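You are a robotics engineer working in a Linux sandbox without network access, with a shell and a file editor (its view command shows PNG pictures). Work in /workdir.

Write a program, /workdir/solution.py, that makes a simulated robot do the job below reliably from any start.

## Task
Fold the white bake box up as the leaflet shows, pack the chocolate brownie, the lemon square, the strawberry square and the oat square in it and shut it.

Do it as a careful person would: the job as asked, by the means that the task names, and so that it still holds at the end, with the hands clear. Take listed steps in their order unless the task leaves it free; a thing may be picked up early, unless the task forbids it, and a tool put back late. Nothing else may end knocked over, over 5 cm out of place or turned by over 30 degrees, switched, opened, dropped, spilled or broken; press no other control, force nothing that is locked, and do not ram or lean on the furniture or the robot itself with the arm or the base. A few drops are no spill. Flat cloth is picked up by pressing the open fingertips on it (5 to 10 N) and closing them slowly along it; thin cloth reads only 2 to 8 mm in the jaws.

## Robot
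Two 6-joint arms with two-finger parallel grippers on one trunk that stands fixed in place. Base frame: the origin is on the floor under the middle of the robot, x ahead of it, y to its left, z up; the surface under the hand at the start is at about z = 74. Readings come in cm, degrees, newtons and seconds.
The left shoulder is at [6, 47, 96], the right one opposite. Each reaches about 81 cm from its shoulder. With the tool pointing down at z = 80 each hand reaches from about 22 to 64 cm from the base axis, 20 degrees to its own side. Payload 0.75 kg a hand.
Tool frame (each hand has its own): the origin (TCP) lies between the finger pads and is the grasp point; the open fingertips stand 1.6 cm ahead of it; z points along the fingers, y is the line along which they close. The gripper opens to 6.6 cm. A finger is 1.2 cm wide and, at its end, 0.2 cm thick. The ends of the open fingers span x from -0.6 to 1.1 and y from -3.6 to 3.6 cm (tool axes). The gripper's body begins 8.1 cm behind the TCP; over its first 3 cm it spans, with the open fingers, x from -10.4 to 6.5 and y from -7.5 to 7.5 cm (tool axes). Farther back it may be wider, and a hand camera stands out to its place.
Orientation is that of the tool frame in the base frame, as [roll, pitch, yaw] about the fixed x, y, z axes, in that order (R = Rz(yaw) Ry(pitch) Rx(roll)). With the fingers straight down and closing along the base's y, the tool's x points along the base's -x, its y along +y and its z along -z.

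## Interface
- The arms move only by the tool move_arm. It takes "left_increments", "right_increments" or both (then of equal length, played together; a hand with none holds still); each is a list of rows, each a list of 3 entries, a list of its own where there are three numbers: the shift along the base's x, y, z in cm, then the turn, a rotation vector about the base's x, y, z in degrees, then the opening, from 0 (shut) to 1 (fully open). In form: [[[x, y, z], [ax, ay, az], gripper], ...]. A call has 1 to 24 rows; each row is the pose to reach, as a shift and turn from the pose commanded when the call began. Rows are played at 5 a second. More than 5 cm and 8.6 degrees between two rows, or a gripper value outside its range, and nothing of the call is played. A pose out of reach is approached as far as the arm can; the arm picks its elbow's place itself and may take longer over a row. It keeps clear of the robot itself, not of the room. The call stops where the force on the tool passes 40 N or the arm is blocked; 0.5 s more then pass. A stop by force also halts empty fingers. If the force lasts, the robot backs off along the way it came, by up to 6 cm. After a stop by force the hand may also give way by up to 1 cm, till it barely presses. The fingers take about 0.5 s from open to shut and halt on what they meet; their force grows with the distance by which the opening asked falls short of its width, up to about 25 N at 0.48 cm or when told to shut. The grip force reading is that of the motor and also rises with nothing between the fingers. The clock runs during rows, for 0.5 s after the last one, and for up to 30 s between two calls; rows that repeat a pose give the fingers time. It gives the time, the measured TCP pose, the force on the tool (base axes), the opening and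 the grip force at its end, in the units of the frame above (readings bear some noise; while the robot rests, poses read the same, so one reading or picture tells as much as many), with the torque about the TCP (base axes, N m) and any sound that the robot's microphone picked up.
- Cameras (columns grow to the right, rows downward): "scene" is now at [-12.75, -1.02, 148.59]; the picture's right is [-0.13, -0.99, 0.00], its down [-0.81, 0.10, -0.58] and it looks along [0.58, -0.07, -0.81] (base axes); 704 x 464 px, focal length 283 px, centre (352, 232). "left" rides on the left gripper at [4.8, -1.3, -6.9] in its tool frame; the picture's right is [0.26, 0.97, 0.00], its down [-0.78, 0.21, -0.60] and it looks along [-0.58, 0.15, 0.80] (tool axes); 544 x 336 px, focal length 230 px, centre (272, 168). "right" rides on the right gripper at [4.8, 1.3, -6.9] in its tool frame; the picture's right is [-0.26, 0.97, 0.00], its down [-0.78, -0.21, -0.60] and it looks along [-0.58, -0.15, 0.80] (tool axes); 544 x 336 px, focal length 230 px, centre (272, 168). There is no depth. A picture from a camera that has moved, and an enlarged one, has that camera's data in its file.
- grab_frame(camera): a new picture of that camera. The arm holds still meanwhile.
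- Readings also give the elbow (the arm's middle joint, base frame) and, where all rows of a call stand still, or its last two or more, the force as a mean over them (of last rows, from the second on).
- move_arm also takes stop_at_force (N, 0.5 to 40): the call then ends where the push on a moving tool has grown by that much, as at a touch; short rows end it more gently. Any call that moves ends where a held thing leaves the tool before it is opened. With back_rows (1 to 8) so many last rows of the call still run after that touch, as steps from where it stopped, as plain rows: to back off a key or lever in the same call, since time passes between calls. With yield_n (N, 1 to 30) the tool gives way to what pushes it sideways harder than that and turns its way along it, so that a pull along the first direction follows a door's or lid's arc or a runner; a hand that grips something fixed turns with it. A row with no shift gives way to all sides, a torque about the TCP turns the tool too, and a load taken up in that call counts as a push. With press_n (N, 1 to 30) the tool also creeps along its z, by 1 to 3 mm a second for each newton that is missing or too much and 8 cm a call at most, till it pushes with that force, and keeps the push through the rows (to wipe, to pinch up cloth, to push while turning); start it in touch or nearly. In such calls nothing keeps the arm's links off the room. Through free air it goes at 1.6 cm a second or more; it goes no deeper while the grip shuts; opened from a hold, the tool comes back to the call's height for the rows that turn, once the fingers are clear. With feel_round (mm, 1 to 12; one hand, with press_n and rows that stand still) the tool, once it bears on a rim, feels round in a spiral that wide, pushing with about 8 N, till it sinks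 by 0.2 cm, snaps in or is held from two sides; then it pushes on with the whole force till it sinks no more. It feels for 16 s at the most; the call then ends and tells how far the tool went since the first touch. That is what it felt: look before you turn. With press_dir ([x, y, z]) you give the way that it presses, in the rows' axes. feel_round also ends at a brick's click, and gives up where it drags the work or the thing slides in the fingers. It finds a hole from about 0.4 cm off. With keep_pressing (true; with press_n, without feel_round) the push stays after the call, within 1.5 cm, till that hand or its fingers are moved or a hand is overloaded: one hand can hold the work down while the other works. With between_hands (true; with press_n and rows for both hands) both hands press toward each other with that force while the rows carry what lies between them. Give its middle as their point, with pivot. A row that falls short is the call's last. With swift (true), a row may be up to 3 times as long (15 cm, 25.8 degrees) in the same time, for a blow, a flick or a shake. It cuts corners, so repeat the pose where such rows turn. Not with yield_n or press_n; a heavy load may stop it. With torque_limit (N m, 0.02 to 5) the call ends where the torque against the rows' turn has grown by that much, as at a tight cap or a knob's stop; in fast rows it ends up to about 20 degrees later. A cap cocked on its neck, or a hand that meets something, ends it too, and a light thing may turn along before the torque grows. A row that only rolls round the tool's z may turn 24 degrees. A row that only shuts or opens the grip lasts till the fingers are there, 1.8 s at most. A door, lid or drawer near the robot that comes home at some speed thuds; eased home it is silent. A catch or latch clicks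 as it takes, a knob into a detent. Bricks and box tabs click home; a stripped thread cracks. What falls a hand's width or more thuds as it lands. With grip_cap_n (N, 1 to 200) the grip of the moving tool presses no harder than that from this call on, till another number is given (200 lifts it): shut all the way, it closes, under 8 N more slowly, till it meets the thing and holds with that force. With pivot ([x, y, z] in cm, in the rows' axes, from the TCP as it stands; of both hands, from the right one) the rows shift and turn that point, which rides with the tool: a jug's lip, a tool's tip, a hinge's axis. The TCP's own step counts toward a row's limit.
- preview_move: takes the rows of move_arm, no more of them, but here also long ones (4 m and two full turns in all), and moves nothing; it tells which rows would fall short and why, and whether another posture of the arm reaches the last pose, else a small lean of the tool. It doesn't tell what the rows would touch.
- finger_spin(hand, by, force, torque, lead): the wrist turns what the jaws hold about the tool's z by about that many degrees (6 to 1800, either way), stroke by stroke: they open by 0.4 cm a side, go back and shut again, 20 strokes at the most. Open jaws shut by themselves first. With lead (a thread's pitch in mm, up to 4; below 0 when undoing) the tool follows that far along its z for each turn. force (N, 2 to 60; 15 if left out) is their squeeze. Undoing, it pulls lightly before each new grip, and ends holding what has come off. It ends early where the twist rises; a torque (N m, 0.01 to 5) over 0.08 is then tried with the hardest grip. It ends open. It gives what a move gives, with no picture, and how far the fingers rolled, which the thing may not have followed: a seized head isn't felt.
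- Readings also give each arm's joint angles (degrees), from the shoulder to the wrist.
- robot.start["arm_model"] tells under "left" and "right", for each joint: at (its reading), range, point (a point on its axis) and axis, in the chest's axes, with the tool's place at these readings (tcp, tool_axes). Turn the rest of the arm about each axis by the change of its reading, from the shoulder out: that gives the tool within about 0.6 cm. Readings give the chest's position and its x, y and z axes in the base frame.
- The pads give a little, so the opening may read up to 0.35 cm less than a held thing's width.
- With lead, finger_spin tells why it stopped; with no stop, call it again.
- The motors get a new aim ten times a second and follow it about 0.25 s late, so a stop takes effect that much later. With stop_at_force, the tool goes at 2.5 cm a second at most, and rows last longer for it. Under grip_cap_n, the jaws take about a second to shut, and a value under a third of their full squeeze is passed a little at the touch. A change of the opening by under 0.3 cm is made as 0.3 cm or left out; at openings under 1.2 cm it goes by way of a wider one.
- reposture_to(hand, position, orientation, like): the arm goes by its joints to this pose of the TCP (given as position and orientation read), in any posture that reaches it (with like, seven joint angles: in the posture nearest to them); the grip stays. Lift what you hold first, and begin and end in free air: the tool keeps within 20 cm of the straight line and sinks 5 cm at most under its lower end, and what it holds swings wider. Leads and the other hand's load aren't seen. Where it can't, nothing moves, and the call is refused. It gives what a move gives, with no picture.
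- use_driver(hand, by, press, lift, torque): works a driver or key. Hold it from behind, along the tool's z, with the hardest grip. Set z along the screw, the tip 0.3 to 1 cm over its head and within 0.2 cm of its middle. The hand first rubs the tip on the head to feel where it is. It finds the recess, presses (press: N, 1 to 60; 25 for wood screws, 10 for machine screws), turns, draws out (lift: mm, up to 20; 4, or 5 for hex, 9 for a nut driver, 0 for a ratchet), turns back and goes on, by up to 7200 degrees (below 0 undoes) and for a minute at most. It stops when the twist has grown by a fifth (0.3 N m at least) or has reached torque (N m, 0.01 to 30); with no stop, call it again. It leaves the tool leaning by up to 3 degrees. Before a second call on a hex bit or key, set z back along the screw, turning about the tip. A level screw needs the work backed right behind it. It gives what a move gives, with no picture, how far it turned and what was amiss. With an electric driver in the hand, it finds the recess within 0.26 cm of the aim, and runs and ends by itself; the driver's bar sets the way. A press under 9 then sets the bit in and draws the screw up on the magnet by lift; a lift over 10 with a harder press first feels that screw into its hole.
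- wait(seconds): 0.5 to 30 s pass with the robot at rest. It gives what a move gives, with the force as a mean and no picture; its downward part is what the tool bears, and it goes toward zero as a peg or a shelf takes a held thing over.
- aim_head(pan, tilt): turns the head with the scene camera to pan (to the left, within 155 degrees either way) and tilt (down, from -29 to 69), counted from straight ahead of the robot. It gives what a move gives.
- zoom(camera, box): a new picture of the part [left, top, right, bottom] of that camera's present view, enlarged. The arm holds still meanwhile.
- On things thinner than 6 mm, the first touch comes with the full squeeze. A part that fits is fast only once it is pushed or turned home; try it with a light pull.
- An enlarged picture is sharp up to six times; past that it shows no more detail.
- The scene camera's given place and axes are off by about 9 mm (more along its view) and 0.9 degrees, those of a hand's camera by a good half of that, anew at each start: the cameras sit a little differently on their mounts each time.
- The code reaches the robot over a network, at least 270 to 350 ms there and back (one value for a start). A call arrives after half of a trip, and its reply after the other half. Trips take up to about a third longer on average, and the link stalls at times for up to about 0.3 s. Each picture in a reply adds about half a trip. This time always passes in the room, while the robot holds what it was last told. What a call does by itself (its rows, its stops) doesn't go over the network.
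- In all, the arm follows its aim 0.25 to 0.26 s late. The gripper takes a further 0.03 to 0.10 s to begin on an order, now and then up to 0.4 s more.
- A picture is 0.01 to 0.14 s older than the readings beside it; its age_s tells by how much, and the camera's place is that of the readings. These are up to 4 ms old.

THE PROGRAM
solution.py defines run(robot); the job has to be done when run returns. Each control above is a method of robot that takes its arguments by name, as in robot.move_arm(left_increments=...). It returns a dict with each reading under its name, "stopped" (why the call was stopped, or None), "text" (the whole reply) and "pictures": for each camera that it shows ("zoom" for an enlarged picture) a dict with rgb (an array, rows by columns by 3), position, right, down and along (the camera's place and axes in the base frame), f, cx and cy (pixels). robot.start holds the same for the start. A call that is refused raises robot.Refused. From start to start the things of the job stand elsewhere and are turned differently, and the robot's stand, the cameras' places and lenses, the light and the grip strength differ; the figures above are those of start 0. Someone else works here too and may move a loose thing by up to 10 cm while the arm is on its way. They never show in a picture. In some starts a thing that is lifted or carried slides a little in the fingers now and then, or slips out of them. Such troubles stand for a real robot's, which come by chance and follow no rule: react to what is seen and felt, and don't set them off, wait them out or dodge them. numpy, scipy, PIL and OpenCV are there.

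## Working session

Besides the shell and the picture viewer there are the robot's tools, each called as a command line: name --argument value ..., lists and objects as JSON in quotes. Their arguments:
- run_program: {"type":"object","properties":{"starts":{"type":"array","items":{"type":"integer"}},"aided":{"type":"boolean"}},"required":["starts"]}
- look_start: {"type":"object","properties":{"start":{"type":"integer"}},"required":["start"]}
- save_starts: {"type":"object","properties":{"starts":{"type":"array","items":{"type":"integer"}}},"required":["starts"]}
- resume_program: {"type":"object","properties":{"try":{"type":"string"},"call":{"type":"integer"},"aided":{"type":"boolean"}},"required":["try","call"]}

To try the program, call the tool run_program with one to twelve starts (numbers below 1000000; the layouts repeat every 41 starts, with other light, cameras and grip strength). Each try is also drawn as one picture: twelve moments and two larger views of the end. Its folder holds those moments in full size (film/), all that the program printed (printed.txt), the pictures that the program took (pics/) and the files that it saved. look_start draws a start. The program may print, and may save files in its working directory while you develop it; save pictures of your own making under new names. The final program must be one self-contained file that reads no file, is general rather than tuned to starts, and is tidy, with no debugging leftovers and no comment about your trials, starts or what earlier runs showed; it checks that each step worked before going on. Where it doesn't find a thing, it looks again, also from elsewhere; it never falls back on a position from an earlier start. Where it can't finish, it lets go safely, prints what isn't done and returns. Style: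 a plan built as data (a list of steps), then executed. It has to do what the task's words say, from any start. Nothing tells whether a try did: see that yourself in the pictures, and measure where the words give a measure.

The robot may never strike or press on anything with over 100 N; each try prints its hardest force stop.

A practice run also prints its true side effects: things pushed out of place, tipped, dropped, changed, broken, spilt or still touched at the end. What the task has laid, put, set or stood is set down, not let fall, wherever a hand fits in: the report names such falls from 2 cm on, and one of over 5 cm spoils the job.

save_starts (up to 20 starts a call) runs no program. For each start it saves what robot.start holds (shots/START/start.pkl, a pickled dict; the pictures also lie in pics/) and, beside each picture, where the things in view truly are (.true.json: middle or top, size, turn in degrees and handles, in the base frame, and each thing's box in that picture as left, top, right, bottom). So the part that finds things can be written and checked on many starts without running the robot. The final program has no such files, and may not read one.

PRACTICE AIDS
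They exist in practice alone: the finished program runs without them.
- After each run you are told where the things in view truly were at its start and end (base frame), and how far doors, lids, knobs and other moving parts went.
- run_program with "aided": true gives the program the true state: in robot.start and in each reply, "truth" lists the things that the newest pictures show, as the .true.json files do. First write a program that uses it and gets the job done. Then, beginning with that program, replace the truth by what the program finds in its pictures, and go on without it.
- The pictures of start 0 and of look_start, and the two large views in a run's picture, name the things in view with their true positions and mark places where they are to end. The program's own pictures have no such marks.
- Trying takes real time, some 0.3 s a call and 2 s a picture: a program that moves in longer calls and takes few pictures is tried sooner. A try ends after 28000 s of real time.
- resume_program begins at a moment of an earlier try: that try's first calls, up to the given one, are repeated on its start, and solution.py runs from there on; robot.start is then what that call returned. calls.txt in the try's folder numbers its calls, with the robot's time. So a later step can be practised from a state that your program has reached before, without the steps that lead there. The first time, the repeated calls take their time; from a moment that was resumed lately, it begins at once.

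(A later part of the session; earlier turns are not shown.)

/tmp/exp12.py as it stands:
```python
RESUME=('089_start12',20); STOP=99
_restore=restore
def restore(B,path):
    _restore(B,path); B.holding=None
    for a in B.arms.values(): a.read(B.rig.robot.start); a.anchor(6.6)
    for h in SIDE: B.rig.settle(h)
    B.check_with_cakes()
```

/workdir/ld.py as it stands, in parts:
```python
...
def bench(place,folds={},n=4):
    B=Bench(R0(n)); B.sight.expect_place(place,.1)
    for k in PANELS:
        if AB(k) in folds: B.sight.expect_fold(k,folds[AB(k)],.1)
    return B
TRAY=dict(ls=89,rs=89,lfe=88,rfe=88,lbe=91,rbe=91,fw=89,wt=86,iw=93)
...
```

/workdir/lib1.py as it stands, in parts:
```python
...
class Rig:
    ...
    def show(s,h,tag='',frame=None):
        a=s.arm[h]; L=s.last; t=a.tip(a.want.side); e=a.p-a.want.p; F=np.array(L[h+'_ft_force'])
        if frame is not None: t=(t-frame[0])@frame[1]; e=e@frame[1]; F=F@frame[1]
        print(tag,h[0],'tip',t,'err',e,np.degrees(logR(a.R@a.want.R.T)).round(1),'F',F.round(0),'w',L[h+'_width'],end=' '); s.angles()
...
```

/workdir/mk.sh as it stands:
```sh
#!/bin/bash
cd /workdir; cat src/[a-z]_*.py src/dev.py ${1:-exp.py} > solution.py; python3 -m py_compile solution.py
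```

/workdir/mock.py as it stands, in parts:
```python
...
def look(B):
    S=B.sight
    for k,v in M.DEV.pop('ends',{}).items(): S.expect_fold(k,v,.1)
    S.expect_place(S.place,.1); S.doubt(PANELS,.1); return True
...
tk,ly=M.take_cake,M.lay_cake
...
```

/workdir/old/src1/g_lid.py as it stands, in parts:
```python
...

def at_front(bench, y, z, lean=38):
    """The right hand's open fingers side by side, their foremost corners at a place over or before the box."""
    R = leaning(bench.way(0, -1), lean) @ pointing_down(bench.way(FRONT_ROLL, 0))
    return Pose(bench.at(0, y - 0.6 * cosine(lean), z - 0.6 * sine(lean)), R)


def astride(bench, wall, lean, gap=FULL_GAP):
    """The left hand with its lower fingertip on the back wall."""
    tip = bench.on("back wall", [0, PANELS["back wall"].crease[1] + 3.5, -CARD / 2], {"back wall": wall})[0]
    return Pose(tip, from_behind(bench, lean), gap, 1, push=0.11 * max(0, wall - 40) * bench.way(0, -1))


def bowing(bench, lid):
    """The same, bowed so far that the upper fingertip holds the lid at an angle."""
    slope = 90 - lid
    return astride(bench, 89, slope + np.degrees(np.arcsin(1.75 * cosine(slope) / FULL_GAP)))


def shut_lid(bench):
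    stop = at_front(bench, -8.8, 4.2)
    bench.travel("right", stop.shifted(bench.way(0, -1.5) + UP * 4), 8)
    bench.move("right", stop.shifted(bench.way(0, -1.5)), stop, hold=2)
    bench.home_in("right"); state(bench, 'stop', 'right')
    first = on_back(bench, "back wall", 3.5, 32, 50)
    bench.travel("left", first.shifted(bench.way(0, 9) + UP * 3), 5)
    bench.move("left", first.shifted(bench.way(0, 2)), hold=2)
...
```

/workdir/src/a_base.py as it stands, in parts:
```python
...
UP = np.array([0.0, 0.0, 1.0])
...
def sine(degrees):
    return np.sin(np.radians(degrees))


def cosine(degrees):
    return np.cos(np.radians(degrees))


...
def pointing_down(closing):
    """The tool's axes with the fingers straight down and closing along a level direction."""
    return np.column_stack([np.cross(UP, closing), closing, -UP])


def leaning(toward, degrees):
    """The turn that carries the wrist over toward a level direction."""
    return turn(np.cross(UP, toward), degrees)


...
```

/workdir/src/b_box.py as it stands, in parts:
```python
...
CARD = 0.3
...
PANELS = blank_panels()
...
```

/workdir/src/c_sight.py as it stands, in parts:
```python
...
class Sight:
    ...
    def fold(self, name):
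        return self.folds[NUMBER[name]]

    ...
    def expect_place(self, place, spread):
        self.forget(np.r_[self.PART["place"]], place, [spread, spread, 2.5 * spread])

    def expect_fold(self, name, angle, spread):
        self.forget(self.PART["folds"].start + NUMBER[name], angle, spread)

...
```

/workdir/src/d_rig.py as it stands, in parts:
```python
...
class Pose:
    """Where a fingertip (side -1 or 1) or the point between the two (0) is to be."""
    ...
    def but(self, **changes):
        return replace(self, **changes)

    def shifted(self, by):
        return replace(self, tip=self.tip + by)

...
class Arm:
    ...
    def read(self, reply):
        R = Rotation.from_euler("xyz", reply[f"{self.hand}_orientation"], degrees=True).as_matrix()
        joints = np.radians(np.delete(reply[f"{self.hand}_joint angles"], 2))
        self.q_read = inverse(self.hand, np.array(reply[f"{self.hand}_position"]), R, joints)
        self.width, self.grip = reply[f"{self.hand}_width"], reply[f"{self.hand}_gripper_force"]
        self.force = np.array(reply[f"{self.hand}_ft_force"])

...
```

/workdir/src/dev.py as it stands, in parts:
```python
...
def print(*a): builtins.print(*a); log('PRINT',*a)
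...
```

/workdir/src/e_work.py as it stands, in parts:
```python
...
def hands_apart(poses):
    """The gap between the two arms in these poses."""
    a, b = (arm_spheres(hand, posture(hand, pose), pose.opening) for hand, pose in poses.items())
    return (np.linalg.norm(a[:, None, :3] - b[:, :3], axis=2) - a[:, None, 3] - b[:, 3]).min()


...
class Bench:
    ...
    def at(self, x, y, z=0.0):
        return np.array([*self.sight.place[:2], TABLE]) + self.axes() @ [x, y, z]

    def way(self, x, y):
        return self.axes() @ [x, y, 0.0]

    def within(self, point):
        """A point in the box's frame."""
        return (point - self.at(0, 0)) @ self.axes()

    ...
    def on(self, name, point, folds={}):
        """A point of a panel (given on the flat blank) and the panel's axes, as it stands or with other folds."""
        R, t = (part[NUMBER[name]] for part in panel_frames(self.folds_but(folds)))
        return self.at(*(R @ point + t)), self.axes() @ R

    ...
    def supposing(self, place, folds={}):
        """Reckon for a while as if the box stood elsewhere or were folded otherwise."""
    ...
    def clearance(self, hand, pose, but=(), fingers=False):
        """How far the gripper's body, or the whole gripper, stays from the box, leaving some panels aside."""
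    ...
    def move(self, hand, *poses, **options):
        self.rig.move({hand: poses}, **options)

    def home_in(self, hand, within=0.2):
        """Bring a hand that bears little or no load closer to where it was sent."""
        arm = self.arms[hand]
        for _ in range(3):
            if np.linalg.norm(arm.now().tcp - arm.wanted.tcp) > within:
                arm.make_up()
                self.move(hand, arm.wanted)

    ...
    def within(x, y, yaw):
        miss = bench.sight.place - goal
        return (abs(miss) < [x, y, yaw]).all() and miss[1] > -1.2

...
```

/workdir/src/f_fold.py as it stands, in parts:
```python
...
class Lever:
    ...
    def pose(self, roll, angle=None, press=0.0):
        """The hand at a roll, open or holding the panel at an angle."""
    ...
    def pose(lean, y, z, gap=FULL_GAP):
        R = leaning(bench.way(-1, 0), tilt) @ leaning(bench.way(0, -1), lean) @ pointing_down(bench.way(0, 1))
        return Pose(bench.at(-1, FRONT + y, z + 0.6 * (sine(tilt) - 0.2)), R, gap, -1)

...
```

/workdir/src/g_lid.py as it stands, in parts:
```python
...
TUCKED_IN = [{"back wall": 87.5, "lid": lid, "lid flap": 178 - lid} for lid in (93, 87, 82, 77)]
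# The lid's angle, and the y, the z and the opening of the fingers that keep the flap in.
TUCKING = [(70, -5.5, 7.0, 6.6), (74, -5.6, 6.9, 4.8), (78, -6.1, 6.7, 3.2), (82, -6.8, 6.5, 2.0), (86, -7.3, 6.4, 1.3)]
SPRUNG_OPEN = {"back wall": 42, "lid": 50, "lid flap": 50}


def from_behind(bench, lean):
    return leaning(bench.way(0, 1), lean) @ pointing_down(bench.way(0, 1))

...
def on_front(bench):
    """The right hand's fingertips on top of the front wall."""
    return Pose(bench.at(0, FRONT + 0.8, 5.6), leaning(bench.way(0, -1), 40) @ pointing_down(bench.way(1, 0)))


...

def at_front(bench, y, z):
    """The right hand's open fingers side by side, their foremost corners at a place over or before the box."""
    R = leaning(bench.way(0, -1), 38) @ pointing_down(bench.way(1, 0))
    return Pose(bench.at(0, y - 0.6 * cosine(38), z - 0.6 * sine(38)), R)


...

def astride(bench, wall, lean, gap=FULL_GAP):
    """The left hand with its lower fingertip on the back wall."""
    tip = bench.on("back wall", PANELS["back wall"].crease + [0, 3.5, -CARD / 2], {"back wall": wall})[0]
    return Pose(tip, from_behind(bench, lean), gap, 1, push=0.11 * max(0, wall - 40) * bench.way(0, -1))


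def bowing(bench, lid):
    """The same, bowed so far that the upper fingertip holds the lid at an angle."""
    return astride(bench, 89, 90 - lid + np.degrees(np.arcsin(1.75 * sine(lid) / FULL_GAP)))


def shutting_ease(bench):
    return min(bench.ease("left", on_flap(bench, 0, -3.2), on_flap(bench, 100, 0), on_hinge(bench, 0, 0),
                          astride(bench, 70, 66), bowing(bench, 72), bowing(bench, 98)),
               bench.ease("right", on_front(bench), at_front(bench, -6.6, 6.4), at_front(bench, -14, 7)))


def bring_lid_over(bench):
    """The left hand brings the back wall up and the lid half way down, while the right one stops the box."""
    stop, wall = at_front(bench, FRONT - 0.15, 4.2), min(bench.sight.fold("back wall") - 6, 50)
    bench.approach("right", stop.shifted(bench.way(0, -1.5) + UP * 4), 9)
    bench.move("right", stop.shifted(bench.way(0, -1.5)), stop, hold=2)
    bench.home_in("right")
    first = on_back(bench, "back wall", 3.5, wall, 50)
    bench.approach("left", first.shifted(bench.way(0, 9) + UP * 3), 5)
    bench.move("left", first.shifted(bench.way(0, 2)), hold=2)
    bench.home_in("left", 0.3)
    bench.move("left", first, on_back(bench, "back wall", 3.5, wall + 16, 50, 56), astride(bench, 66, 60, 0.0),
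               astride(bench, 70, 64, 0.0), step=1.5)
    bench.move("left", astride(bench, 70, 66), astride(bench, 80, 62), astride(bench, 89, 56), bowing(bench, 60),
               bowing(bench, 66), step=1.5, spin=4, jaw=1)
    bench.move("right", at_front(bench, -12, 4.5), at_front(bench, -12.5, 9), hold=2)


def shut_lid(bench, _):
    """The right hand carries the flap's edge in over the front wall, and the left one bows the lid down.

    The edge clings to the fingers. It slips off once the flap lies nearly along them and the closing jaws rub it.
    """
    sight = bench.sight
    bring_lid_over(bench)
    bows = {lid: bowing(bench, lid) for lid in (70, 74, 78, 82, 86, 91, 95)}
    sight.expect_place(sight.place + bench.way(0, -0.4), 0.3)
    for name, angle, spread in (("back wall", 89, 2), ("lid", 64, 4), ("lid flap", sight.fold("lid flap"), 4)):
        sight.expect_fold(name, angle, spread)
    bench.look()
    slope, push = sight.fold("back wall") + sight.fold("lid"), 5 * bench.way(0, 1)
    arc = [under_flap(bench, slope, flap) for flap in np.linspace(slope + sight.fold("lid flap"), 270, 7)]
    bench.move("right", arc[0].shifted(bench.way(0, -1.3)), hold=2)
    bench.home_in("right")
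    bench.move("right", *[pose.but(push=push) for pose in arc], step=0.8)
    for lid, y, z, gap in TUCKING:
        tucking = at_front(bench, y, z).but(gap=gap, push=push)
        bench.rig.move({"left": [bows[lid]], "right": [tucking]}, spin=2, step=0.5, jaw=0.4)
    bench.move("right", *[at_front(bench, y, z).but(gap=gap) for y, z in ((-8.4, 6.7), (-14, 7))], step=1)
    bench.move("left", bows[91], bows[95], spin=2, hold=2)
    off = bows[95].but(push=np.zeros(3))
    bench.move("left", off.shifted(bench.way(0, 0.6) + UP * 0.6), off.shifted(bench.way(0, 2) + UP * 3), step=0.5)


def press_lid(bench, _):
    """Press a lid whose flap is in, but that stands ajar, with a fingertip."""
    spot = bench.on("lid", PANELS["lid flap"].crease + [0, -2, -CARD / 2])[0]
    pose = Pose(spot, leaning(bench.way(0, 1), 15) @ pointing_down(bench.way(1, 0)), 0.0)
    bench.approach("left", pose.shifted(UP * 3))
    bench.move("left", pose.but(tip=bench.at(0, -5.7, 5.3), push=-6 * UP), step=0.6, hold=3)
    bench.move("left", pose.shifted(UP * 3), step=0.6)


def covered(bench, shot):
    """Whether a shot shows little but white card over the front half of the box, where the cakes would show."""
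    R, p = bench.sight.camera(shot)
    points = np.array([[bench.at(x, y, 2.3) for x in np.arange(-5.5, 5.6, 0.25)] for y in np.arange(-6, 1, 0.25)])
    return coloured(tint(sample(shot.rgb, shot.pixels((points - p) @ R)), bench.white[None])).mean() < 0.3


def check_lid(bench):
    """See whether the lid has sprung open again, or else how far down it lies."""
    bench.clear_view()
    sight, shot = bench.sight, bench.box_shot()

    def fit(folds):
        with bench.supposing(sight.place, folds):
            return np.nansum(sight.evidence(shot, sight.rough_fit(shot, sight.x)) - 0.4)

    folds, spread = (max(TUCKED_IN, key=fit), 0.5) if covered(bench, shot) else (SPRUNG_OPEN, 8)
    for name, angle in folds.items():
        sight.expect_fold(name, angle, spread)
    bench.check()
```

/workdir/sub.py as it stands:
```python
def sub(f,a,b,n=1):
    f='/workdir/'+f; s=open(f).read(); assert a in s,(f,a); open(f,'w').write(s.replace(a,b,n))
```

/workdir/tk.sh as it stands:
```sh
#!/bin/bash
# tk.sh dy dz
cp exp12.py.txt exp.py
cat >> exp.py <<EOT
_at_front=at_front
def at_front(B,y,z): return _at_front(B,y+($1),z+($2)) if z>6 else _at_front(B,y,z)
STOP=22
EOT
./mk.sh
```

```bash
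cd /workdir && cat > e.py <<'EOF'
from sub import sub
sub('src/g_lid.py','''little but white card over the front half of the box, where the cakes would show."""''','''little but white card where the cakes would show."""''')
sub('src/g_lid.py','''for y in np.arange(-6, 1, 0.25)])''','''for y in np.arange(-6, 4, 0.25)])''')
sub('src/g_lid.py','''.mean() < 0.3
''','''.mean() < 0.35
''')
sub('src/g_lid.py','''SPRUNG_OPEN =''','''FLAP_OUTSIDE = {"back wall": 86, "lid": 76, "lid flap": 48}
SPRUNG_OPEN =''')
sub('src/g_lid.py','''(max(TUCKED_IN, key=fit), 0.5)''','''(max(*TUCKED_IN, FLAP_OUTSIDE, key=fit), 0.5)''')
EOF
python3 e.py; ./tk.sh -0.4 -0.6
```

```text
(no output)
```

resume_program --try "089_start12" --call 955 --aided true

```text
start 12: the program ran to its end; ended at 2674 s after 167 calls; force stops 0; side effects: none; picture: runs/094_start12/film.png
truly, at the start (base frame, cm): white bake box middle [39.9, 23.0, 74.1], turned -12.0 degrees; chocolate brownie middle [42.5, -22.9, 76.2], turned -71.0 degrees; white bake box inside top [39.9, 23.1, 74.3], turned -12.0 degrees; lemon square middle [50.2, -19.9, 76.2], turned -78.0 degrees; strawberry square middle [58.3, -18.4, 76.2], turned -72.0 degrees; oat square middle [66.0, -15.5, 76.2], turned -76.0 degrees; slate board middle [54.3, -19.2, 74.6], turned -74.0 degrees; white bake box left front ear middle [27.2, 14.2, 74.1], turned to -0.0 degrees (shut 90.0, open 0.0); white bake box front wall middle [37.6, 12.1, 74.1], turned to -0.0 degrees (shut 90.0, open 0.0); white bake box wall top middle [37.0, 9.4, 74.1], turned to -0.0 degrees (shut 90.0, open 0.0); white bake box inner wall middle [36.4, 6.7, 74.1], turned to 0.0 degrees (shut 90.0, open 0.0); white bake box left side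 middle [29.5, 25.2, 74.1], turned to 0.0 degrees (shut 90.0, open 0.0); white bake box right front ear middle [47.9, 9.8, 74.1], turned to -0.0 degrees (shut 90.0, open 0.0); white bake box right side middle [50.3, 20.8, 74.1], turned to 0.0 degrees (shut 90.0, open 0.0); white bake box left back ear middle [31.8, 36.0, 74.1], turned to 0.0 degrees (shut 90.0, open 0.0); white bake box back wall middle [42.2, 33.9, 74.1], turned to -0.0 degrees (shut 90.0, open 0.0)
truly, at the end (base frame, cm): white bake box middle [35.8, -2.8, 74.1], turned 10.0 degrees; chocolate brownie middle [31.7, 0.7, 75.3], turned 9.0 degrees; white bake box inside top [35.7, -2.7, 74.3], turned 10.0 degrees; lemon square middle [39.4, -4.7, 75.3], turned 9.0 degrees; strawberry square middle [32.8, -5.6, 75.3], turned 9.0 degrees; oat square middle [38.1, 2.2, 75.3], turned -80.0 degrees; cutlery cup middle [47.7, -78.0, 79.0], turned -90.0 degrees
truly, parts that move: white bake box left front ear turns from 90 (shut) to 0 (open) degrees: -0 at the start, -0 to 89.6 on the way, 89.6 at the end; white bake box front wall turns from 90 (shut) to 0 (open) degrees: -0 at the start, -0 to 90.5 on the way, 89.6 at the end; white bake box wall top turns from 90 (shut) to 0 (open) degrees: -0 at the start, -0 to 78.8 on the way, 77.5 at the end; white bake box inner wall turns from 90 (shut) to 0 (open) degrees: 0 at the start, 0 to 101.5 on the way, 101.5 at the end; white bake box left side turns from 90 (shut) to 0 (open) degrees: 0 at the start, 0 to 88.8 on the way, 88.8 at the end; white bake box right front ear turns from 90 (shut) to 0 (open) degrees: -0 at the start, -0 to -0 on the way, -0 at the end; white bake box right side turns from 90 (shut) to 0 (open) degrees: 0 at the start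, 0 to 88.9 on the way, 88.8 at the end; white bake box left back ear turns from 90 (shut) to 0 (open) degrees: 0 at the start, 0 to 92.4 on the way, 88.5 at the end
Stopped at 'shut the lid': its tries are used up. Not done: shut the lid; press the lid home.
```

```bash
cd /workdir && grep -A60 '== 21' runs/094_start12/detail.txt | grep -v 'travel\|bring_lid' | cut -c1-190
```

```text
# == 21 shut the lid call 887 t45
#   898 see 0.97  box 0.2,0.5,1.2 wt=83(79) iw=97(100) bw=88 lid=69
899 shut_lid R -0.0,-11.1,7.7 e -0.0,0.1,0.1 w6.57 g0 F-3,-3,2 box 0.3,0.3,1.2 bw=88
900 shut_lid R -0.1,-6.4,5.7 e -0.1,0.1,0.2 w6.57 g0 F-3,-5,1 box 0.4,0.2,1.2 lf=96 lid=64
901 shut_lid L -0.1,8.7,4.2 e -0.1,-0.4,0.6 w6.60 g0 F-2,5,5 R -0.2,-6.4,5.8 e -0.1,-0.0,-0.3 w6.57 g0 F-1,-4,-5 box 0.4,0.2,1.2 bw=90 lf=100 lid=61
902 shut_lid L 0.2,8.5,4.6 e 0.2,-0.6,1.0 w6.58 g0 F-5,7,5 R -0.3,-6.3,5.8 e -0.3,0.2,-0.1 w4.79 g0 F2,-1,-4 box 0.7,-0.2,1.2 lf=107 lid=60
903 shut_lid L 0.3,8.4,4.6 e 0.3,-0.6,1.1 w6.60 g0 F-3,5,11 R -0.3,-6.7,5.5 e -0.3,0.2,-0.2 w3.10 g0 F2,1,-5 box 0.9,-0.3,2.2 lf=112 lid=64
904 shut_lid L 0.4,8.4,4.7 e 0.4,-0.7,1.2 w6.60 g0 F-4,6,12 R -0.4,-7.6,5.0 e -0.4,0.1,-0.5 w2.13 g0 F3,2,-7 box 1.0,-0.4,3.2 lf=105 lid=67
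905 shut_lid L 0.5,8.1,5.0 e 0.5,-0.9,1.5 w6.60 g0 F-4,9,15 R -0.4,-7.9,4.9 e -0.4,0.3,-0.5 w1.44 g0 F3,3,-7 box 1.3,-0.7,3.2 wt=78 lf=106
906 shut_lid R 0.1,-14.9,6.1 e 0.1,0.0,0.0 w1.36 g0 F4,3,-2 box 1.3,-1.2,4.2 lbe=89 bw=86 lf=52 lid=81 rbe=89
907 shut_lid L 0.2,8.2,4.3 e 0.2,-0.8,0.7 w6.58 g0 F-2,6,7 box 1.3,-1.1,4.2 lbe=92 bw=91 lf=46 lid=85 rbe=92
908 shut_lid L 0.0,11.0,6.5 e 0.0,-0.1,-0.2 w6.60 g0 F3,-4,-2 box 1.2,-0.6,4.2 iw=101 lbe=89 bw=83 lf=50 lid=64 rbe=89
#   912 see 0.95 at 32.8,2.3,5 box 0.2,0.6,1.1 bw=50(83?) lid=53(64?) lf=50
#   923 see 0.96  box 0.3,0.6,1.3 wt=83(78) iw=97(101) bw=87(89) lid=69(66)
924 shut_lid R 0.0,-11.2,8.1 e 0.0,0.2,0.1 w6.57 g0 F-4,-2,2 box 0.3,0.5,1.3 bw=88
925 home_in R 0.1,-11.3,8.0 e 0.1,0.1,0.0 w6.57 g0 F1,1,2 box 0.3,0.4,1.3 
926 shut_lid R -0.2,-6.3,5.7 e -0.1,0.2,0.2 w6.55 g0 F-3,-5,0 box 0.4,0.3,1.3 bw=89 lf=92 lid=61
927 shut_lid L -0.0,8.7,4.3 e -0.1,-0.4,0.7 w6.60 g0 F-3,7,8 R -0.2,-6.4,5.6 e -0.2,-0.0,-0.4 w6.55 g0 F-0,-4,-6 box 0.4,0.2,1.3 bw=90 lf=94 lid=59
928 shut_lid L 0.3,8.5,4.7 e 0.2,-0.6,1.1 w6.60 g0 F-4,9,11 R -0.3,-6.3,5.7 e -0.3,0.2,-0.2 w4.79 g0 F2,-2,-6 box 0.8,-0.2,1.3 lf=102
929 shut_lid L 0.4,8.4,4.8 e 0.4,-0.7,1.2 w6.60 g0 F-2,5,10 R -0.3,-6.8,5.5 e -0.3,0.2,-0.3 w3.08 g0 F1,-1,-5 box 1.1,-0.4,2.3 lf=106 lid=62
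930 shut_lid L 0.5,8.3,4.8 e 0.4,-0.8,1.2 w6.60 g0 F-3,8,10 R -0.2,-7.4,5.2 e -0.2,0.2,-0.3 w2.08 g0 F3,2,-7 box 1.1,-0.4,2.3 lid=66
931 shut_lid L 0.5,8.1,5.1 e 0.5,-0.9,1.5 w6.58 g0 F-3,10,14 R -0.3,-7.9,5.0 e -0.3,0.3,-0.5 w1.36 g0 F4,3,-7 box 1.2,-0.6,2.3 lf=104 lid=67
932 shut_lid R 0.1,-14.7,6.0 e 0.1,0.1,-0.0 w1.36 g0 F4,3,-2 box 1.3,-1.1,3.3 lbe=89 bw=86 lf=52 lid=80 rlw=93 rbe=89
933 shut_lid L 0.2,8.2,4.3 e 0.1,-0.9,0.7 w6.60 g1 F-0,4,6 box 1.3,-1.1,3.3 lbe=91 bw=90 lf=47 lid=85 rbe=91
934 shut_lid L 0.0,11.1,6.5 e -0.0,-0.1,-0.2 w6.58 g0 F4,-5,-2 box 1.1,-0.3,3.3 lbe=89 bw=83 lf=50 lid=65 rbe=89
#   938 see 0.94 at 33.6,0.9,7 box 0.2,0.6,1.1 bw=50(83?) lid=53(65?)
#   949 see 0.96  box 0.2,0.6,1.1 wt=83(78) iw=97(101) bw=88 lid=68(66) lf=52(50)
950 shut_lid R 0.1,-11.1,8.1 e 0.1,0.1,0.1 w6.57 g0 F-4,-2,1 box 0.3,0.4,1.1 bw=88
951 shut_lid R -0.1,-6.2,6.0 e -0.1,0.2,0.3 w6.58 g0 F-3,-6,0 box 0.4,0.3,1.1 bw=89 lf=93 lid=60
952 shut_lid L 0.0,8.6,4.4 e -0.1,-0.5,0.8 w6.57 g0 F-3,7,7 R -0.1,-6.2,6.0 e -0.1,0.2,-0.1 w6.58 g0 F-1,-5,-3 box 0.5,0.0,0.1 bw=90 lf=98 lid=58
953 shut_lid L 0.2,8.5,4.8 e 0.1,-0.6,1.2 w6.58 g1 F-4,9,11 R 0.0,-6.2,6.1 e 0.0,0.3,0.2 w4.84 g1 F2,-2,-4 box 0.7,-0.3,0.1 lf=107
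954 shut_lid L 0.3,8.3,4.7 e 0.1,-0.7,1.1 w6.55 g0 F-3,8,10 R -0.2,-6.7,5.7 e -0.2,0.3,-0.0 w3.12 g0 F4,0,-5 box 0.7,-0.4,1.1 lf=111 lid=63
955 shut_lid L 0.2,8.2,4.9 e 0.1,-0.9,1.3 w6.55 g0 F-4,9,12 R -0.2,-7.5,5.3 e -0.2,0.2,-0.2 w1.91 g1 F6,2,-6 box 0.7,-0.6,0.1 lf=107 lid=66
956 shut_lid L 0.3,8.0,5.0 e 0.1,-1.0,1.5 w6.55 g0 F-5,9,13 R -0.1,-8.1,5.1 e -0.1,0.1,-0.4 w1.27 g1 F5,0,-7 box 0.7,-0.8,0.1 lf=105 lid=68
957 shut_lid R -0.1,-14.8,6.0 e -0.1,0.1,-0.0 w1.24 g0 F3,3,-3 box 0.8,-1.3,0.1 lbe=89 bw=86 lf=59 lid=80 rbe=89
958 shut_lid L 0.1,8.2,4.4 e -0.0,-0.9,0.8 w6.57 g0 F-2,5,5 box 0.8,-1.3,0.1 lbe=90 bw=90 lf=50 lid=85 rbe=90
```

```bash
cd /workdir && cat > e.py <<'EOF'
from sub import sub
import re
s=open('src/g_lid.py').read()
a=s.index('# The lid\'s angle, and the y'); b=s.index('FLAP_OUTSIDE =')
s=s[:a]+s[b:]
s=s.replace('''SPRUNG_OPEN = {"back wall": 42, "lid": 50, "lid flap": 50}
''','''SPRUNG_OPEN = {"back wall": 42, "lid": 50, "lid flap": 50}
# The lid's slope that the right fingers allow, their height and opening, and the angle that the left hand bows to.
TUCKING = [(152, 7.1, 6.6, 72), (152, 7.1, 4.0, 76), (156, 7.1, 1.5, 79), (160, 7.0, 4.0, 82), (163, 6.8, 6.6, 85),
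           (166, 6.6, 4.0, 87), (169, 6.4, 1.5, 89)]
''')
a=s.index('def at_front('); b=s.index('def astride(')
s=s[:a]+'''def at_front(bench, y, z, lean=38):
    """The right hand's open fingers side by side, their foremost corners at a place over or before the box."""
    R = leaning(bench.way(0, -1), lean) @ pointing_down(bench.way(1, 0))
    return Pose(bench.at(0, y - 0.6 * cosine(lean), z - 0.6 * sine(lean)), R)


def flap_edge(bench, slope, flap):
    """The y and z of the flap's edge, given the lid's slope and the flap's angle."""
    panel, folds = PANELS["lid flap"], {"back wall": 88, "lid": slope - 88, "lid flap": flap}
    return bench.within(bench.on("lid flap", panel.crease + panel.out * panel.length - UP * CARD / 2, folds)[0])[1:]


def against_edge(bench, slope, flap):
    """The right fingers with their steep sides against the flap's edge."""
    y, z = flap_edge(bench, slope, flap)
    return at_front(bench, y + 0.2, max(z - 1.3, 6.4), 22)


def along_flap(bench, slope, height):
    """The right fingers with these sides flat on the flap, which they bend well in."""
    y, z = flap_edge(bench, slope, 126)
    return at_front(bench, y + (z - height) * np.tan(np.radians(slope - 144)), height, slope - 130)


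'''+s[b:]
a=s.index('def shut_lid('); b=s.index('def press_lid(')
s=s[:a]+'''def shut_lid(bench, _):
    """The right hand bends the flap in over the front wall, and gives way as the left one bows the lid down.

    The flap clings to the fingers. It slides down only while it lies flat on them and the moving jaws rub it.
    """
    sight, push = bench.sight, 5 * bench.way(0, 1)
    bring_lid_over(bench)
    bows = {lid: bowing(bench, lid) for lid in range(70, 96)}
    sight.expect_place(sight.place + bench.way(0, -0.4), 0.3)
    for name, angle, spread in (("back wall", 89, 2), ("lid", 65, 4), ("lid flap", sight.fold("lid flap"), 4)):
        sight.expect_fold(name, angle, spread)
    bench.look()
    slope = sight.fold("back wall") + sight.fold("lid")
    arc = [against_edge(bench, slope, flap) for flap in np.linspace(sight.fold("lid flap"), 105, 5)]
    bench.move("right", arc[0].shifted(bench.way(0, -1.3)), hold=2)
    bench.home_in("right")
    bench.move("right", *[pose.but(push=push) for pose in arc], step=0.8)
    for slope, height, gap, lid in TUCKING:
        tucking = along_flap(bench, slope, height).but(gap=gap, push=push)
        bench.rig.move({"left": [bows[lid]], "right": [tucking]}, spin=2, step=0.5, jaw=0.5)
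    bench.move("right", *[at_front(bench, y, z).but(gap=gap) for y, z in ((-8.4, 6.7), (-14, 7))], step=1)
    bench.move("left", bows[92], bows[95], spin=2, hold=2)
    off = bows[95].but(push=np.zeros(3))
    bench.move("left", off.shifted(bench.way(0, 0.6) + UP * 0.6), off.shifted(bench.way(0, 2) + UP * 3), step=0.5)


'''+s[b:]
s=s.replace("on_front(bench), at_front(bench, -6.6, 6.4), at_front(bench, -14, 7)))","on_front(bench), along_flap(bench, 152, 7), at_front(bench, -14, 7)))")
s=s.replace("at_front(bench, -12, 4.5), at_front(bench, -12.5, 9), hold=2)","at_front(bench, -12, 4.5), at_front(bench, -13, 9, 30), hold=2)")
open('src/g_lid.py','w').write(s)
EOF
python3 e.py; cat > tk.sh <<'EOF'
#!/bin/bash
# tk.sh dy dz
cp exp12.py.txt exp.py
cat >> exp.py <<EOT
_at_front=at_front
def at_front(B,y,z,*a): return _at_front(B,y+($1),z+($2),*a) if z>6 else _at_front(B,y,z,*a)
STOP=22
_mp=make_plan
def make_plan():
    P=_mp(); P[21].tries=2; return P
EOT
./mk.sh
EOF
: > exp.py; ./mk.sh; cat > v.py <<'EOF'
from ld import *
B=bench([35,4,0],TRAY)
for s,z,g,l in TUCKING:
    p=along_flap(B,s,z); print(s,B.within(p.tip),flap_edge(B,s,126),hands_apart({'left':bowing(B,l),'right':p.but(gap=g)}))
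    with B.supposing(B.sight.place,{'back wall':88,'lid':s-88-3,'lid flap':126}): print('  clear',B.clearance('right',p))
for f in (54,80,105): print(B.within(against_edge(B,155,f).tip))
EOF
python3 v.py; timeout 300 python3 mock.py 12 | tail -1;  ./tk.sh -0.4 -0.6
```

```text
152 [ 0.   -5.47  6.88] [-5.15  8.72] 6.82612816107564
  clear 0.5205549208008188
152 [ 0.   -5.47  6.88] [-5.15  8.72] 6.258057427522407
  clear 0.5205549208008188
156 [ 0.   -5.76  6.84] [-5.36  7.74] 6.793714246658136
  clear 0.7061084111388659
160 [ 0.  -6.1  6.7] [-5.51  6.74] 7.339331127791998
  clear 0.6018888544466264
163 [ 0.   -6.35  6.47] [-5.57  5.99] 7.613192449247813
  clear 0.8180574447304422
166 [ 0.   -6.63  6.25] [-5.59  5.23] 8.044157462681156
  clear 1.2508981432001898
169 [ 0.   -6.94  6.02] [-5.58  4.48] 8.293487656936481
  clear 1.748543564242679
[ 0.   -9.96  8.65]
[ 0.   -8.78  7.24]
[ 0.   -7.16  6.5 ]
12 38,25,0 35,14,10 40,15,0 35,4,0 | cR20:0.41 lR-1:0.94 sR12:0.74 oR26:0.31 | 
```

resume_program --try "089_start12" --call 955 --aided true

```text
start 12: the program ran to its end; ended at 2439 s after 64 calls; force stops 0; side effects: none; picture: runs/095_start12/film.png
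truly, at the start (base frame, cm): white bake box middle [39.9, 23.0, 74.1], turned -12.0 degrees; chocolate brownie middle [42.5, -22.9, 76.2], turned -71.0 degrees; white bake box inside top [39.9, 23.1, 74.3], turned -12.0 degrees; lemon square middle [50.2, -19.9, 76.2], turned -78.0 degrees; strawberry square middle [58.3, -18.4, 76.2], turned -72.0 degrees; oat square middle [66.0, -15.5, 76.2], turned -76.0 degrees; slate board middle [54.3, -19.2, 74.6], turned -74.0 degrees; white bake box left front ear middle [27.2, 14.2, 74.1], turned to -0.0 degrees (shut 90.0, open 0.0); white bake box front wall middle [37.6, 12.1, 74.1], turned to -0.0 degrees (shut 90.0, open 0.0); white bake box wall top middle [37.0, 9.4, 74.1], turned to -0.0 degrees (shut 90.0, open 0.0); white bake box inner wall middle [36.4, 6.7, 74.1], turned to 0.0 degrees (shut 90.0, open 0.0); white bake box left side middle [29.5, 25.2, 74.1], turned to 0.0 degrees (shut 90.0, open 0.0); white bake box right front ear middle [47.9, 9.8, 74.1], turned to -0.0 degrees (shut 90.0, open 0.0); white bake box right side middle [50.3, 20.8, 74.1], turned to 0.0 degrees (shut 90.0, open 0.0); white bake box left back ear middle [31.8, 36.0, 74.1], turned to 0.0 degrees (shut 90.0, open 0.0); white bake box back wall middle [42.2, 33.9, 74.1], turned to -0.0 degrees (shut 90.0, open 0.0)
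truly, at the end (base frame, cm): white bake box middle [32.5, 3.3, 74.1], turned 3.0 degrees; cutlery cup middle [47.7, -78.0, 79.0], turned -90.0 degrees
truly, parts that move: white bake box left front ear turns from 90 (shut) to 0 (open) degrees: -0 at the start, -0 to 89.6 on the way, 89.6 at the end; white bake box front wall turns from 90 (shut) to 0 (open) degrees: -0 at the start, -0 to 90.2 on the way, 89.5 at the end; white bake box wall top turns from 90 (shut) to 0 (open) degrees: -0 at the start, -0 to 78.8 on the way, 78.6 at the end; white bake box inner wall turns from 90 (shut) to 0 (open) degrees: 0 at the start, 0 to 100.4 on the way, 100.4 at the end; white bake box left side turns from 90 (shut) to 0 (open) degrees: 0 at the start, 0 to 89.2 on the way, 89.2 at the end; white bake box right front ear turns from 90 (shut) to 0 (open) degrees: -0 at the start, -0 to -0 on the way, -0 at the end; white bake box right side turns from 90 (shut) to 0 (open) degrees: 0 at the start, 0 to 89.2 on the way, 89.2 at the end; white bake box left back ear turns from 90 (shut) to 0 (open) degrees: 0 at the start, 0 to 91.2 on the way, 89.6 at the end
```

```bash
cd /workdir && grep -A40 '== 21' runs/095_start12/detail.txt | grep -v 'travel\|bring_lid' | cut -c1-190
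```

```text
# == 21 shut the lid call 887 t44
#   898 see 0.97  box 0.2,0.5,1.4 wt=83(79) iw=97(100) bw=88 lid=68
899 shut_lid R 0.1,-11.7,7.7 e 0.1,0.1,0.1 w6.60 g0 F-3,-3,0 box 0.2,0.3,1.4 bw=88 lid=67
900 shut_lid R -0.1,-7.3,6.0 e -0.1,0.4,0.4 w6.60 g0 F-4,-6,1 box 0.3,0.2,1.4 bw=87 lf=102
901 shut_lid L -0.0,8.7,4.3 e 0.0,-0.3,0.7 w6.58 g0 F-3,9,8 R 0.1,-6.0,6.2 e 0.1,-0.1,-0.0 w6.60 g0 F-4,-12,-1 box 0.4,0.0,1.4 bw=90 lf=124 lid=63
902 shut_lid L 0.2,8.7,4.6 e 0.2,-0.3,1.0 w6.53 g0 F-7,16,17 R 0.3,-6.1,6.2 e 0.3,-0.2,-0.1 w6.04 g2 F-2,-14,-1 box 0.6,0.0,1.4 lf=125 lid=64
903 shut_lid L 0.2,8.6,4.4 e 0.2,-0.4,0.8 w6.55 g0 F-4,10,11 R 0.0,-6.4,5.4 e 0.0,-0.2,-0.8 w4.65 g2 F4,-2,-5 box 0.7,0.0,1.4 lf=126 lid=68
904 shut_lid L 0.3,8.5,4.4 e 0.3,-0.5,0.8 w6.58 g0 F-4,8,10 R -0.2,-6.5,5.3 e -0.2,-0.0,-0.8 w4.05 g1 F3,1,-6 box 0.7,-0.2,1.4 lf=128 lid=70
905 shut_lid L 0.3,8.4,4.5 e 0.3,-0.6,0.9 w6.58 g0 F-3,8,11 R -0.2,-6.8,5.1 e -0.2,-0.0,-0.7 w6.58 g0 F4,1,-6 box 0.8,-0.3,0.4 lid=73
906 shut_lid L 0.3,8.4,4.4 e 0.3,-0.6,0.8 w6.58 g0 F-2,7,9 R -0.3,-7.0,5.0 e -0.3,0.0,-0.6 w4.11 g0 F2,-1,-6 box 0.8,-0.3,1.4 lf=129 lid=77
907 shut_lid L 0.4,8.4,4.3 e 0.4,-0.6,0.8 w6.57 g0 F-1,6,7 R -0.4,-7.3,4.9 e -0.3,0.1,-0.5 w1.69 g1 F2,-1,-4 box 0.9,-0.3,1.4 lf=130 lid=79
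908 shut_lid R 0.0,-14.9,6.1 e 0.0,0.0,0.0 w1.38 g0 F3,3,-3 box 0.8,-0.5,1.4 lbe=89 bw=87 lf=91 lid=86 rbe=89
909 shut_lid L 0.2,8.4,4.0 e 0.2,-0.6,0.4 w6.60 g0 F-1,3,3 box 0.8,-0.5,1.4 lbe=91 bw=89 lf=89 lid=91 rbe=91
910 shut_lid L 0.0,10.9,6.4 e 0.1,-0.2,-0.2 w6.60 g0 F3,-4,-2 box 0.7,-0.3,1.4 lbe=90 bw=88 lf=87 lid=93 rbe=90
#   914 see 0.98 at 32.3,2.9,2 box 0.2,0.4,0.6 lid=93 lf=85(87?)
# == stop 22 call 914
# end call 914 t129
```

```bash
cd /workdir; ./tk.sh 0.5 0.8
```

```text
(no output)
```

resume_program --try "089_start12" --call 955 --aided true

```text
start 12: the program ran to its end; ended at 2442 s after 66 calls; force stops 0; side effects: none; picture: runs/096_start12/film.png
truly, at the start (base frame, cm): white bake box middle [39.9, 23.0, 74.1], turned -12.0 degrees; chocolate brownie middle [42.5, -22.9, 76.2], turned -71.0 degrees; white bake box inside top [39.9, 23.1, 74.3], turned -12.0 degrees; lemon square middle [50.2, -19.9, 76.2], turned -78.0 degrees; strawberry square middle [58.3, -18.4, 76.2], turned -72.0 degrees; oat square middle [66.0, -15.5, 76.2], turned -76.0 degrees; slate board middle [54.3, -19.2, 74.6], turned -74.0 degrees; white bake box left front ear middle [27.2, 14.2, 74.1], turned to -0.0 degrees (shut 90.0, open 0.0); white bake box front wall middle [37.6, 12.1, 74.1], turned to -0.0 degrees (shut 90.0, open 0.0); white bake box wall top middle [37.0, 9.4, 74.1], turned to -0.0 degrees (shut 90.0, open 0.0); white bake box inner wall middle [36.4, 6.7, 74.1], turned to 0.0 degrees (shut 90.0, open 0.0); white bake box left side middle [29.5, 25.2, 74.1], turned to 0.0 degrees (shut 90.0, open 0.0); white bake box right front ear middle [47.9, 9.8, 74.1], turned to -0.0 degrees (shut 90.0, open 0.0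); white bake box right side middle [50.3, 20.8, 74.1], turned to 0.0 degrees (shut 90.0, open 0.0); white bake box left back ear middle [31.8, 36.0, 74.1], turned to 0.0 degrees (shut 90.0, open 0.0); white bake box back wall middle [42.2, 33.9, 74.1], turned to -0.0 degrees (shut 90.0, open 0.0)
truly, at the end (base frame, cm): white bake box middle [32.6, 3.2, 74.1], turned 3.0 degrees; cutlery cup middle [47.7, -78.0, 79.0], turned -90.0 degrees
truly, parts that move: white bake box left front ear turns from 90 (shut) to 0 (open) degrees: -0 at the start, -0 to 89.6 on the way, 89.6 at the end; white bake box front wall turns from 90 (shut) to 0 (open) degrees: -0 at the start, -0 to 90.5 on the way, 89.5 at the end; white bake box wall top turns from 90 (shut) to 0 (open) degrees: -0 at the start, -0 to 78.8 on the way, 78.6 at the end; white bake box inner wall turns from 90 (shut) to 0 (open) degrees: 0 at the start, 0 to 100.4 on the way, 100.4 at the end; white bake box left side turns from 90 (shut) to 0 (open) degrees: 0 at the start, 0 to 89.2 on the way, 89.2 at the end; white bake box right front ear turns from 90 (shut) to 0 (open) degrees: -0 at the start, -0 to -0 on the way, -0 at the end; white bake box right side turns from 90 (shut) to 0 (open) degrees: 0 at the start, 0 to 89.2 on the way, 89.2 at the end; white bake box left back ear turns from 90 (shut) to 0 (open) degrees: 0 at the start, 0 to 91 on the way, 89.6 at the end
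```

```bash
cd /workdir && grep -A40 '== 21' runs/096_start12/detail.txt | grep -v 'travel\|bring_lid' | cut -c1-190; ./tk.sh -0.7 0.6
```

```text
# == 21 shut the lid call 888 t46
#   899 see 0.96  box 0.2,0.5,1.3 wt=83(79) iw=97(100) bw=89 lid=67 lf=58(54)
900 shut_lid R 0.1,-10.7,8.9 e 0.1,0.1,0.1 w6.60 g0 F-2,-5,0 box 0.3,0.3,1.3 bw=87 lid=68
901 home_in R -0.1,-10.8,8.7 e -0.1,-0.1,-0.1 w6.60 g0 F1,-0,2 box 0.3,0.3,1.3 
902 shut_lid R -0.0,-6.3,7.3 e -0.0,0.4,0.3 w6.60 g0 F-3,-6,1 box 0.4,0.1,1.3 lf=116 lid=65
903 shut_lid L 0.2,8.8,4.5 e 0.1,-0.2,0.9 w6.53 g0 F-6,15,13 R 0.3,-5.5,7.4 e 0.3,-0.5,-0.2 w6.60 g0 F-5,-17,-1 box 0.6,-0.0,1.3 bw=86 lf=130 lid=64
904 shut_lid L 0.4,8.9,4.8 e 0.3,-0.1,1.1 w6.46 g0 F-9,22,20 R 0.4,-5.7,7.2 e 0.4,-0.7,-0.4 w6.42 g3 F-2,-19,0 box 0.8,-0.0,1.3 lf=128 lid=66
905 shut_lid L 0.5,8.7,4.7 e 0.4,-0.3,1.1 w6.53 g0 F-5,14,16 R 0.2,-6.0,6.4 e 0.2,-0.7,-1.3 w5.58 g3 F1,-6,-6 box 0.9,-0.1,1.3 bw=88 lf=129 lid=67
906 shut_lid L 0.6,8.5,4.9 e 0.5,-0.6,1.3 w6.55 g0 F-5,14,18 R 0.0,-6.1,6.2 e 0.0,-0.4,-1.3 w4.90 g3 F2,-5,-8 box 1.0,-0.2,1.3 bw=90 lf=132 lid=66
907 shut_lid L 0.6,8.3,5.0 e 0.5,-0.7,1.5 w6.55 g0 F-6,11,16 R -0.0,-6.3,6.0 e 0.0,-0.4,-1.2 w6.58 g0 F5,-0,-8 box 1.0,-0.4,1.3 lf=134 lid=67
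908 shut_lid L 0.6,8.3,5.0 e 0.5,-0.7,1.4 w6.57 g0 F-4,11,15 R -0.2,-6.4,5.9 e -0.2,-0.3,-1.2 w4.72 g1 F4,-2,-8 box 1.1,-0.5,1.3 lid=70
909 shut_lid L 0.7,8.2,4.9 e 0.6,-0.8,1.4 w6.57 g0 F-3,9,15 R -0.3,-6.7,5.7 e -0.3,-0.2,-1.1 w2.53 g2 F2,-2,-6 box 1.1,-0.5,1.3 lf=135 lid=73
910 shut_lid R 0.1,-14.1,7.4 e 0.1,-0.1,-0.0 w1.48 g0 F2,4,-2 box 1.0,-0.5,1.3 lbe=89 bw=87 lf=91 lid=85 rbe=89
911 shut_lid L 0.2,8.4,4.1 e 0.2,-0.6,0.5 w6.60 g0 F-1,3,2 box 1.0,-0.5,1.3 lbe=91 bw=88 lf=89 lid=90 rbe=91
912 shut_lid L 0.1,11.0,6.4 e 0.0,-0.1,-0.2 w6.60 g0 F3,-4,-1 box 0.9,-0.3,1.3 lbe=90 bw=87 lf=87 lid=92 rbe=90
#   916 see 0.90 at 32.3,2.9,2 box 0.3,0.3,0.5 lid=89(92?) lf=91(87?)
# == stop 22 call 916
# end call 916 t142
```

resume_program --try "089_start12" --call 955 --aided true

```text
start 12: the program ran to its end; ended at 2445 s after 68 calls; force stops 0; side effects: none; picture: runs/097_start12/film.png
truly, at the start (base frame, cm): white bake box middle [39.9, 23.0, 74.1], turned -12.0 degrees; chocolate brownie middle [42.5, -22.9, 76.2], turned -71.0 degrees; white bake box inside top [39.9, 23.1, 74.3], turned -12.0 degrees; lemon square middle [50.2, -19.9, 76.2], turned -78.0 degrees; strawberry square middle [58.3, -18.4, 76.2], turned -72.0 degrees; oat square middle [66.0, -15.5, 76.2], turned -76.0 degrees; slate board middle [54.3, -19.2, 74.6], turned -74.0 degrees; white bake box left front ear middle [27.2, 14.2, 74.1], turned to -0.0 degrees (shut 90.0, open 0.0); white bake box front wall middle [37.6, 12.1, 74.1], turned to -0.0 degrees (shut 90.0, open 0.0); white bake box wall top middle [37.0, 9.4, 74.1], turned to -0.0 degrees (shut 90.0, open 0.0); white bake box inner wall middle [36.4, 6.7, 74.1], turned to 0.0 degrees (shut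 90.0, open 0.0); white bake box left side middle [29.5, 25.2, 74.1], turned to 0.0 degrees (shut 90.0, open 0.0); white bake box right front ear middle [47.9, 9.8, 74.1], turned to -0.0 degrees (shut 90.0, open 0.0); white bake box right side middle [50.3, 20.8, 74.1], turned to 0.0 degrees (shut 90.0, open 0.0); white bake box left back ear middle [31.8, 36.0, 74.1], turned to 0.0 degrees (shut 90.0, open 0.0); white bake box back wall middle [42.2, 33.9, 74.1], turned to -0.0 degrees (shut 90.0, open 0.0)
truly, at the end (base frame, cm): white bake box middle [32.5, 3.3, 74.1], turned 4.0 degrees; cutlery cup middle [47.7, -78.0, 79.0], turned -90.0 degrees
truly, parts that move: white bake box left front ear turns from 90 (shut) to 0 (open) degrees: -0 at the start, -0 to 89.6 on the way, 89.6 at the end; white bake box front wall turns from 90 (shut) to 0 (open) degrees: -0 at the start, -0 to 90.5 on the way, 89.5 at the end; white bake box wall top turns from 90 (shut) to 0 (open) degrees: -0 at the start, -0 to 78.8 on the way, 78.6 at the end; white bake box inner wall turns from 90 (shut) to 0 (open) degrees: 0 at the start, 0 to 100.4 on the way, 100.4 at the end; white bake box left side turns from 90 (shut) to 0 (open) degrees: 0 at the start, 0 to 89.2 on the way, 89.2 at the end; white bake box right front ear turns from 90 (shut) to 0 (open) degrees: -0 at the start, -0 to -0 on the way, -0 at the end; white bake box right side turns from 90 (shut) to 0 (open) degrees: 0 at the start, 0 to 89.2 on the way, 89.2 at the end; white bake box left back ear turns from 90 (shut) to 0 (open) degrees: 0 at the start, 0 to 91.5 on the way, 89.6 at the end
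```

```bash
cd /workdir && grep -A40 '== 21' runs/097_start12/detail.txt | grep -v 'travel\|bring_lid' | cut -c1-190
```

```text
# == 21 shut the lid call 890 t48
#   901 see 0.97  box 0.2,0.5,1.3 wt=83(79) iw=97(100) bw=88 lid=69
902 shut_lid R 0.2,-12.0,8.8 e 0.2,0.1,0.1 w6.57 g0 F-3,-4,0 box 0.3,0.4,1.3 bw=88
903 home_in R -0.1,-12.1,8.6 e -0.1,-0.0,-0.1 w6.57 g0 F1,2,1 box 0.3,0.3,1.3 bw=87
904 shut_lid R -0.1,-7.7,7.0 e -0.1,0.3,0.2 w6.57 g0 F-4,-7,-0 box 0.3,0.2,1.3 lf=97 lid=66
905 shut_lid L 0.1,8.5,4.4 e -0.0,-0.5,0.8 w6.60 g0 F-3,4,7 R -0.0,-6.0,7.5 e -0.0,0.1,-0.0 w6.57 g0 F-3,-7,-3 box 0.5,-0.1,1.3 bw=90 lf=128 lid=60
906 shut_lid L 0.4,8.6,4.7 e 0.2,-0.4,1.1 w6.58 g0 F-6,10,16 R 0.1,-6.1,7.4 e 0.1,0.1,-0.0 w5.12 g2 F-2,-10,-1 box 0.8,-0.2,1.3 lf=130 lid=62
907 shut_lid L 0.6,8.5,4.6 e 0.4,-0.5,1.0 w6.58 g0 F-2,7,11 R -0.3,-6.6,6.5 e -0.3,-0.1,-1.0 w3.29 g2 F1,-0,-5 box 1.0,-0.3,2.3 bw=89 lf=128 lid=67
908 shut_lid L 0.5,8.4,4.6 e 0.4,-0.6,1.0 w6.60 g0 F-3,6,11 R -0.2,-6.9,6.5 e -0.2,-0.0,-0.8 w4.04 g0 F4,2,-5 box 1.0,-0.4,2.3 lf=129 lid=71
909 shut_lid L 0.5,8.4,4.5 e 0.3,-0.6,0.9 w6.58 g0 F-2,8,10 R -0.2,-7.2,6.3 e -0.1,-0.1,-0.7 w6.55 g0 F4,0,-6 box 0.9,-0.5,1.3 bw=88 lf=130 lid=75
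910 shut_lid L 0.6,8.4,4.5 e 0.4,-0.6,0.9 w6.57 g0 F-1,7,9 R -0.4,-7.3,6.1 e -0.4,0.0,-0.8 w4.09 g0 F1,1,-5 box 1.0,-0.5,1.3 bw=87 lf=131 lid=78
911 shut_lid L 0.7,8.4,4.5 e 0.5,-0.7,0.9 w6.60 g0 F-1,6,9 R -0.4,-7.6,6.1 e -0.4,0.0,-0.5 w1.73 g1 F1,1,-5 box 1.2,-0.6,2.3 lf=132 lid=80 rbe=90
912 shut_lid R -0.0,-15.2,7.1 e -0.0,-0.0,-0.1 w1.44 g0 F4,3,-2 box 1.1,-0.5,2.3 lbe=89 lf=91 lid=86 rbe=89
913 shut_lid L 0.3,8.4,4.0 e 0.2,-0.6,0.4 w6.60 g0 F-1,4,2 box 1.0,-0.5,2.3 lbe=92 bw=89 lf=89 lid=90 rbe=92
914 shut_lid L 0.1,11.0,6.5 e -0.0,-0.1,-0.2 w6.60 g0 F2,-4,-2 box 0.9,-0.2,2.3 lbe=90 bw=87 lf=87 lid=92 rbe=90
#   918 see 0.87 at 32.3,2.9,3 box 0.2,0.4,0.7 lid=88(92?) lf=91(87?)
# == stop 22 call 918
# end call 918 t138
```

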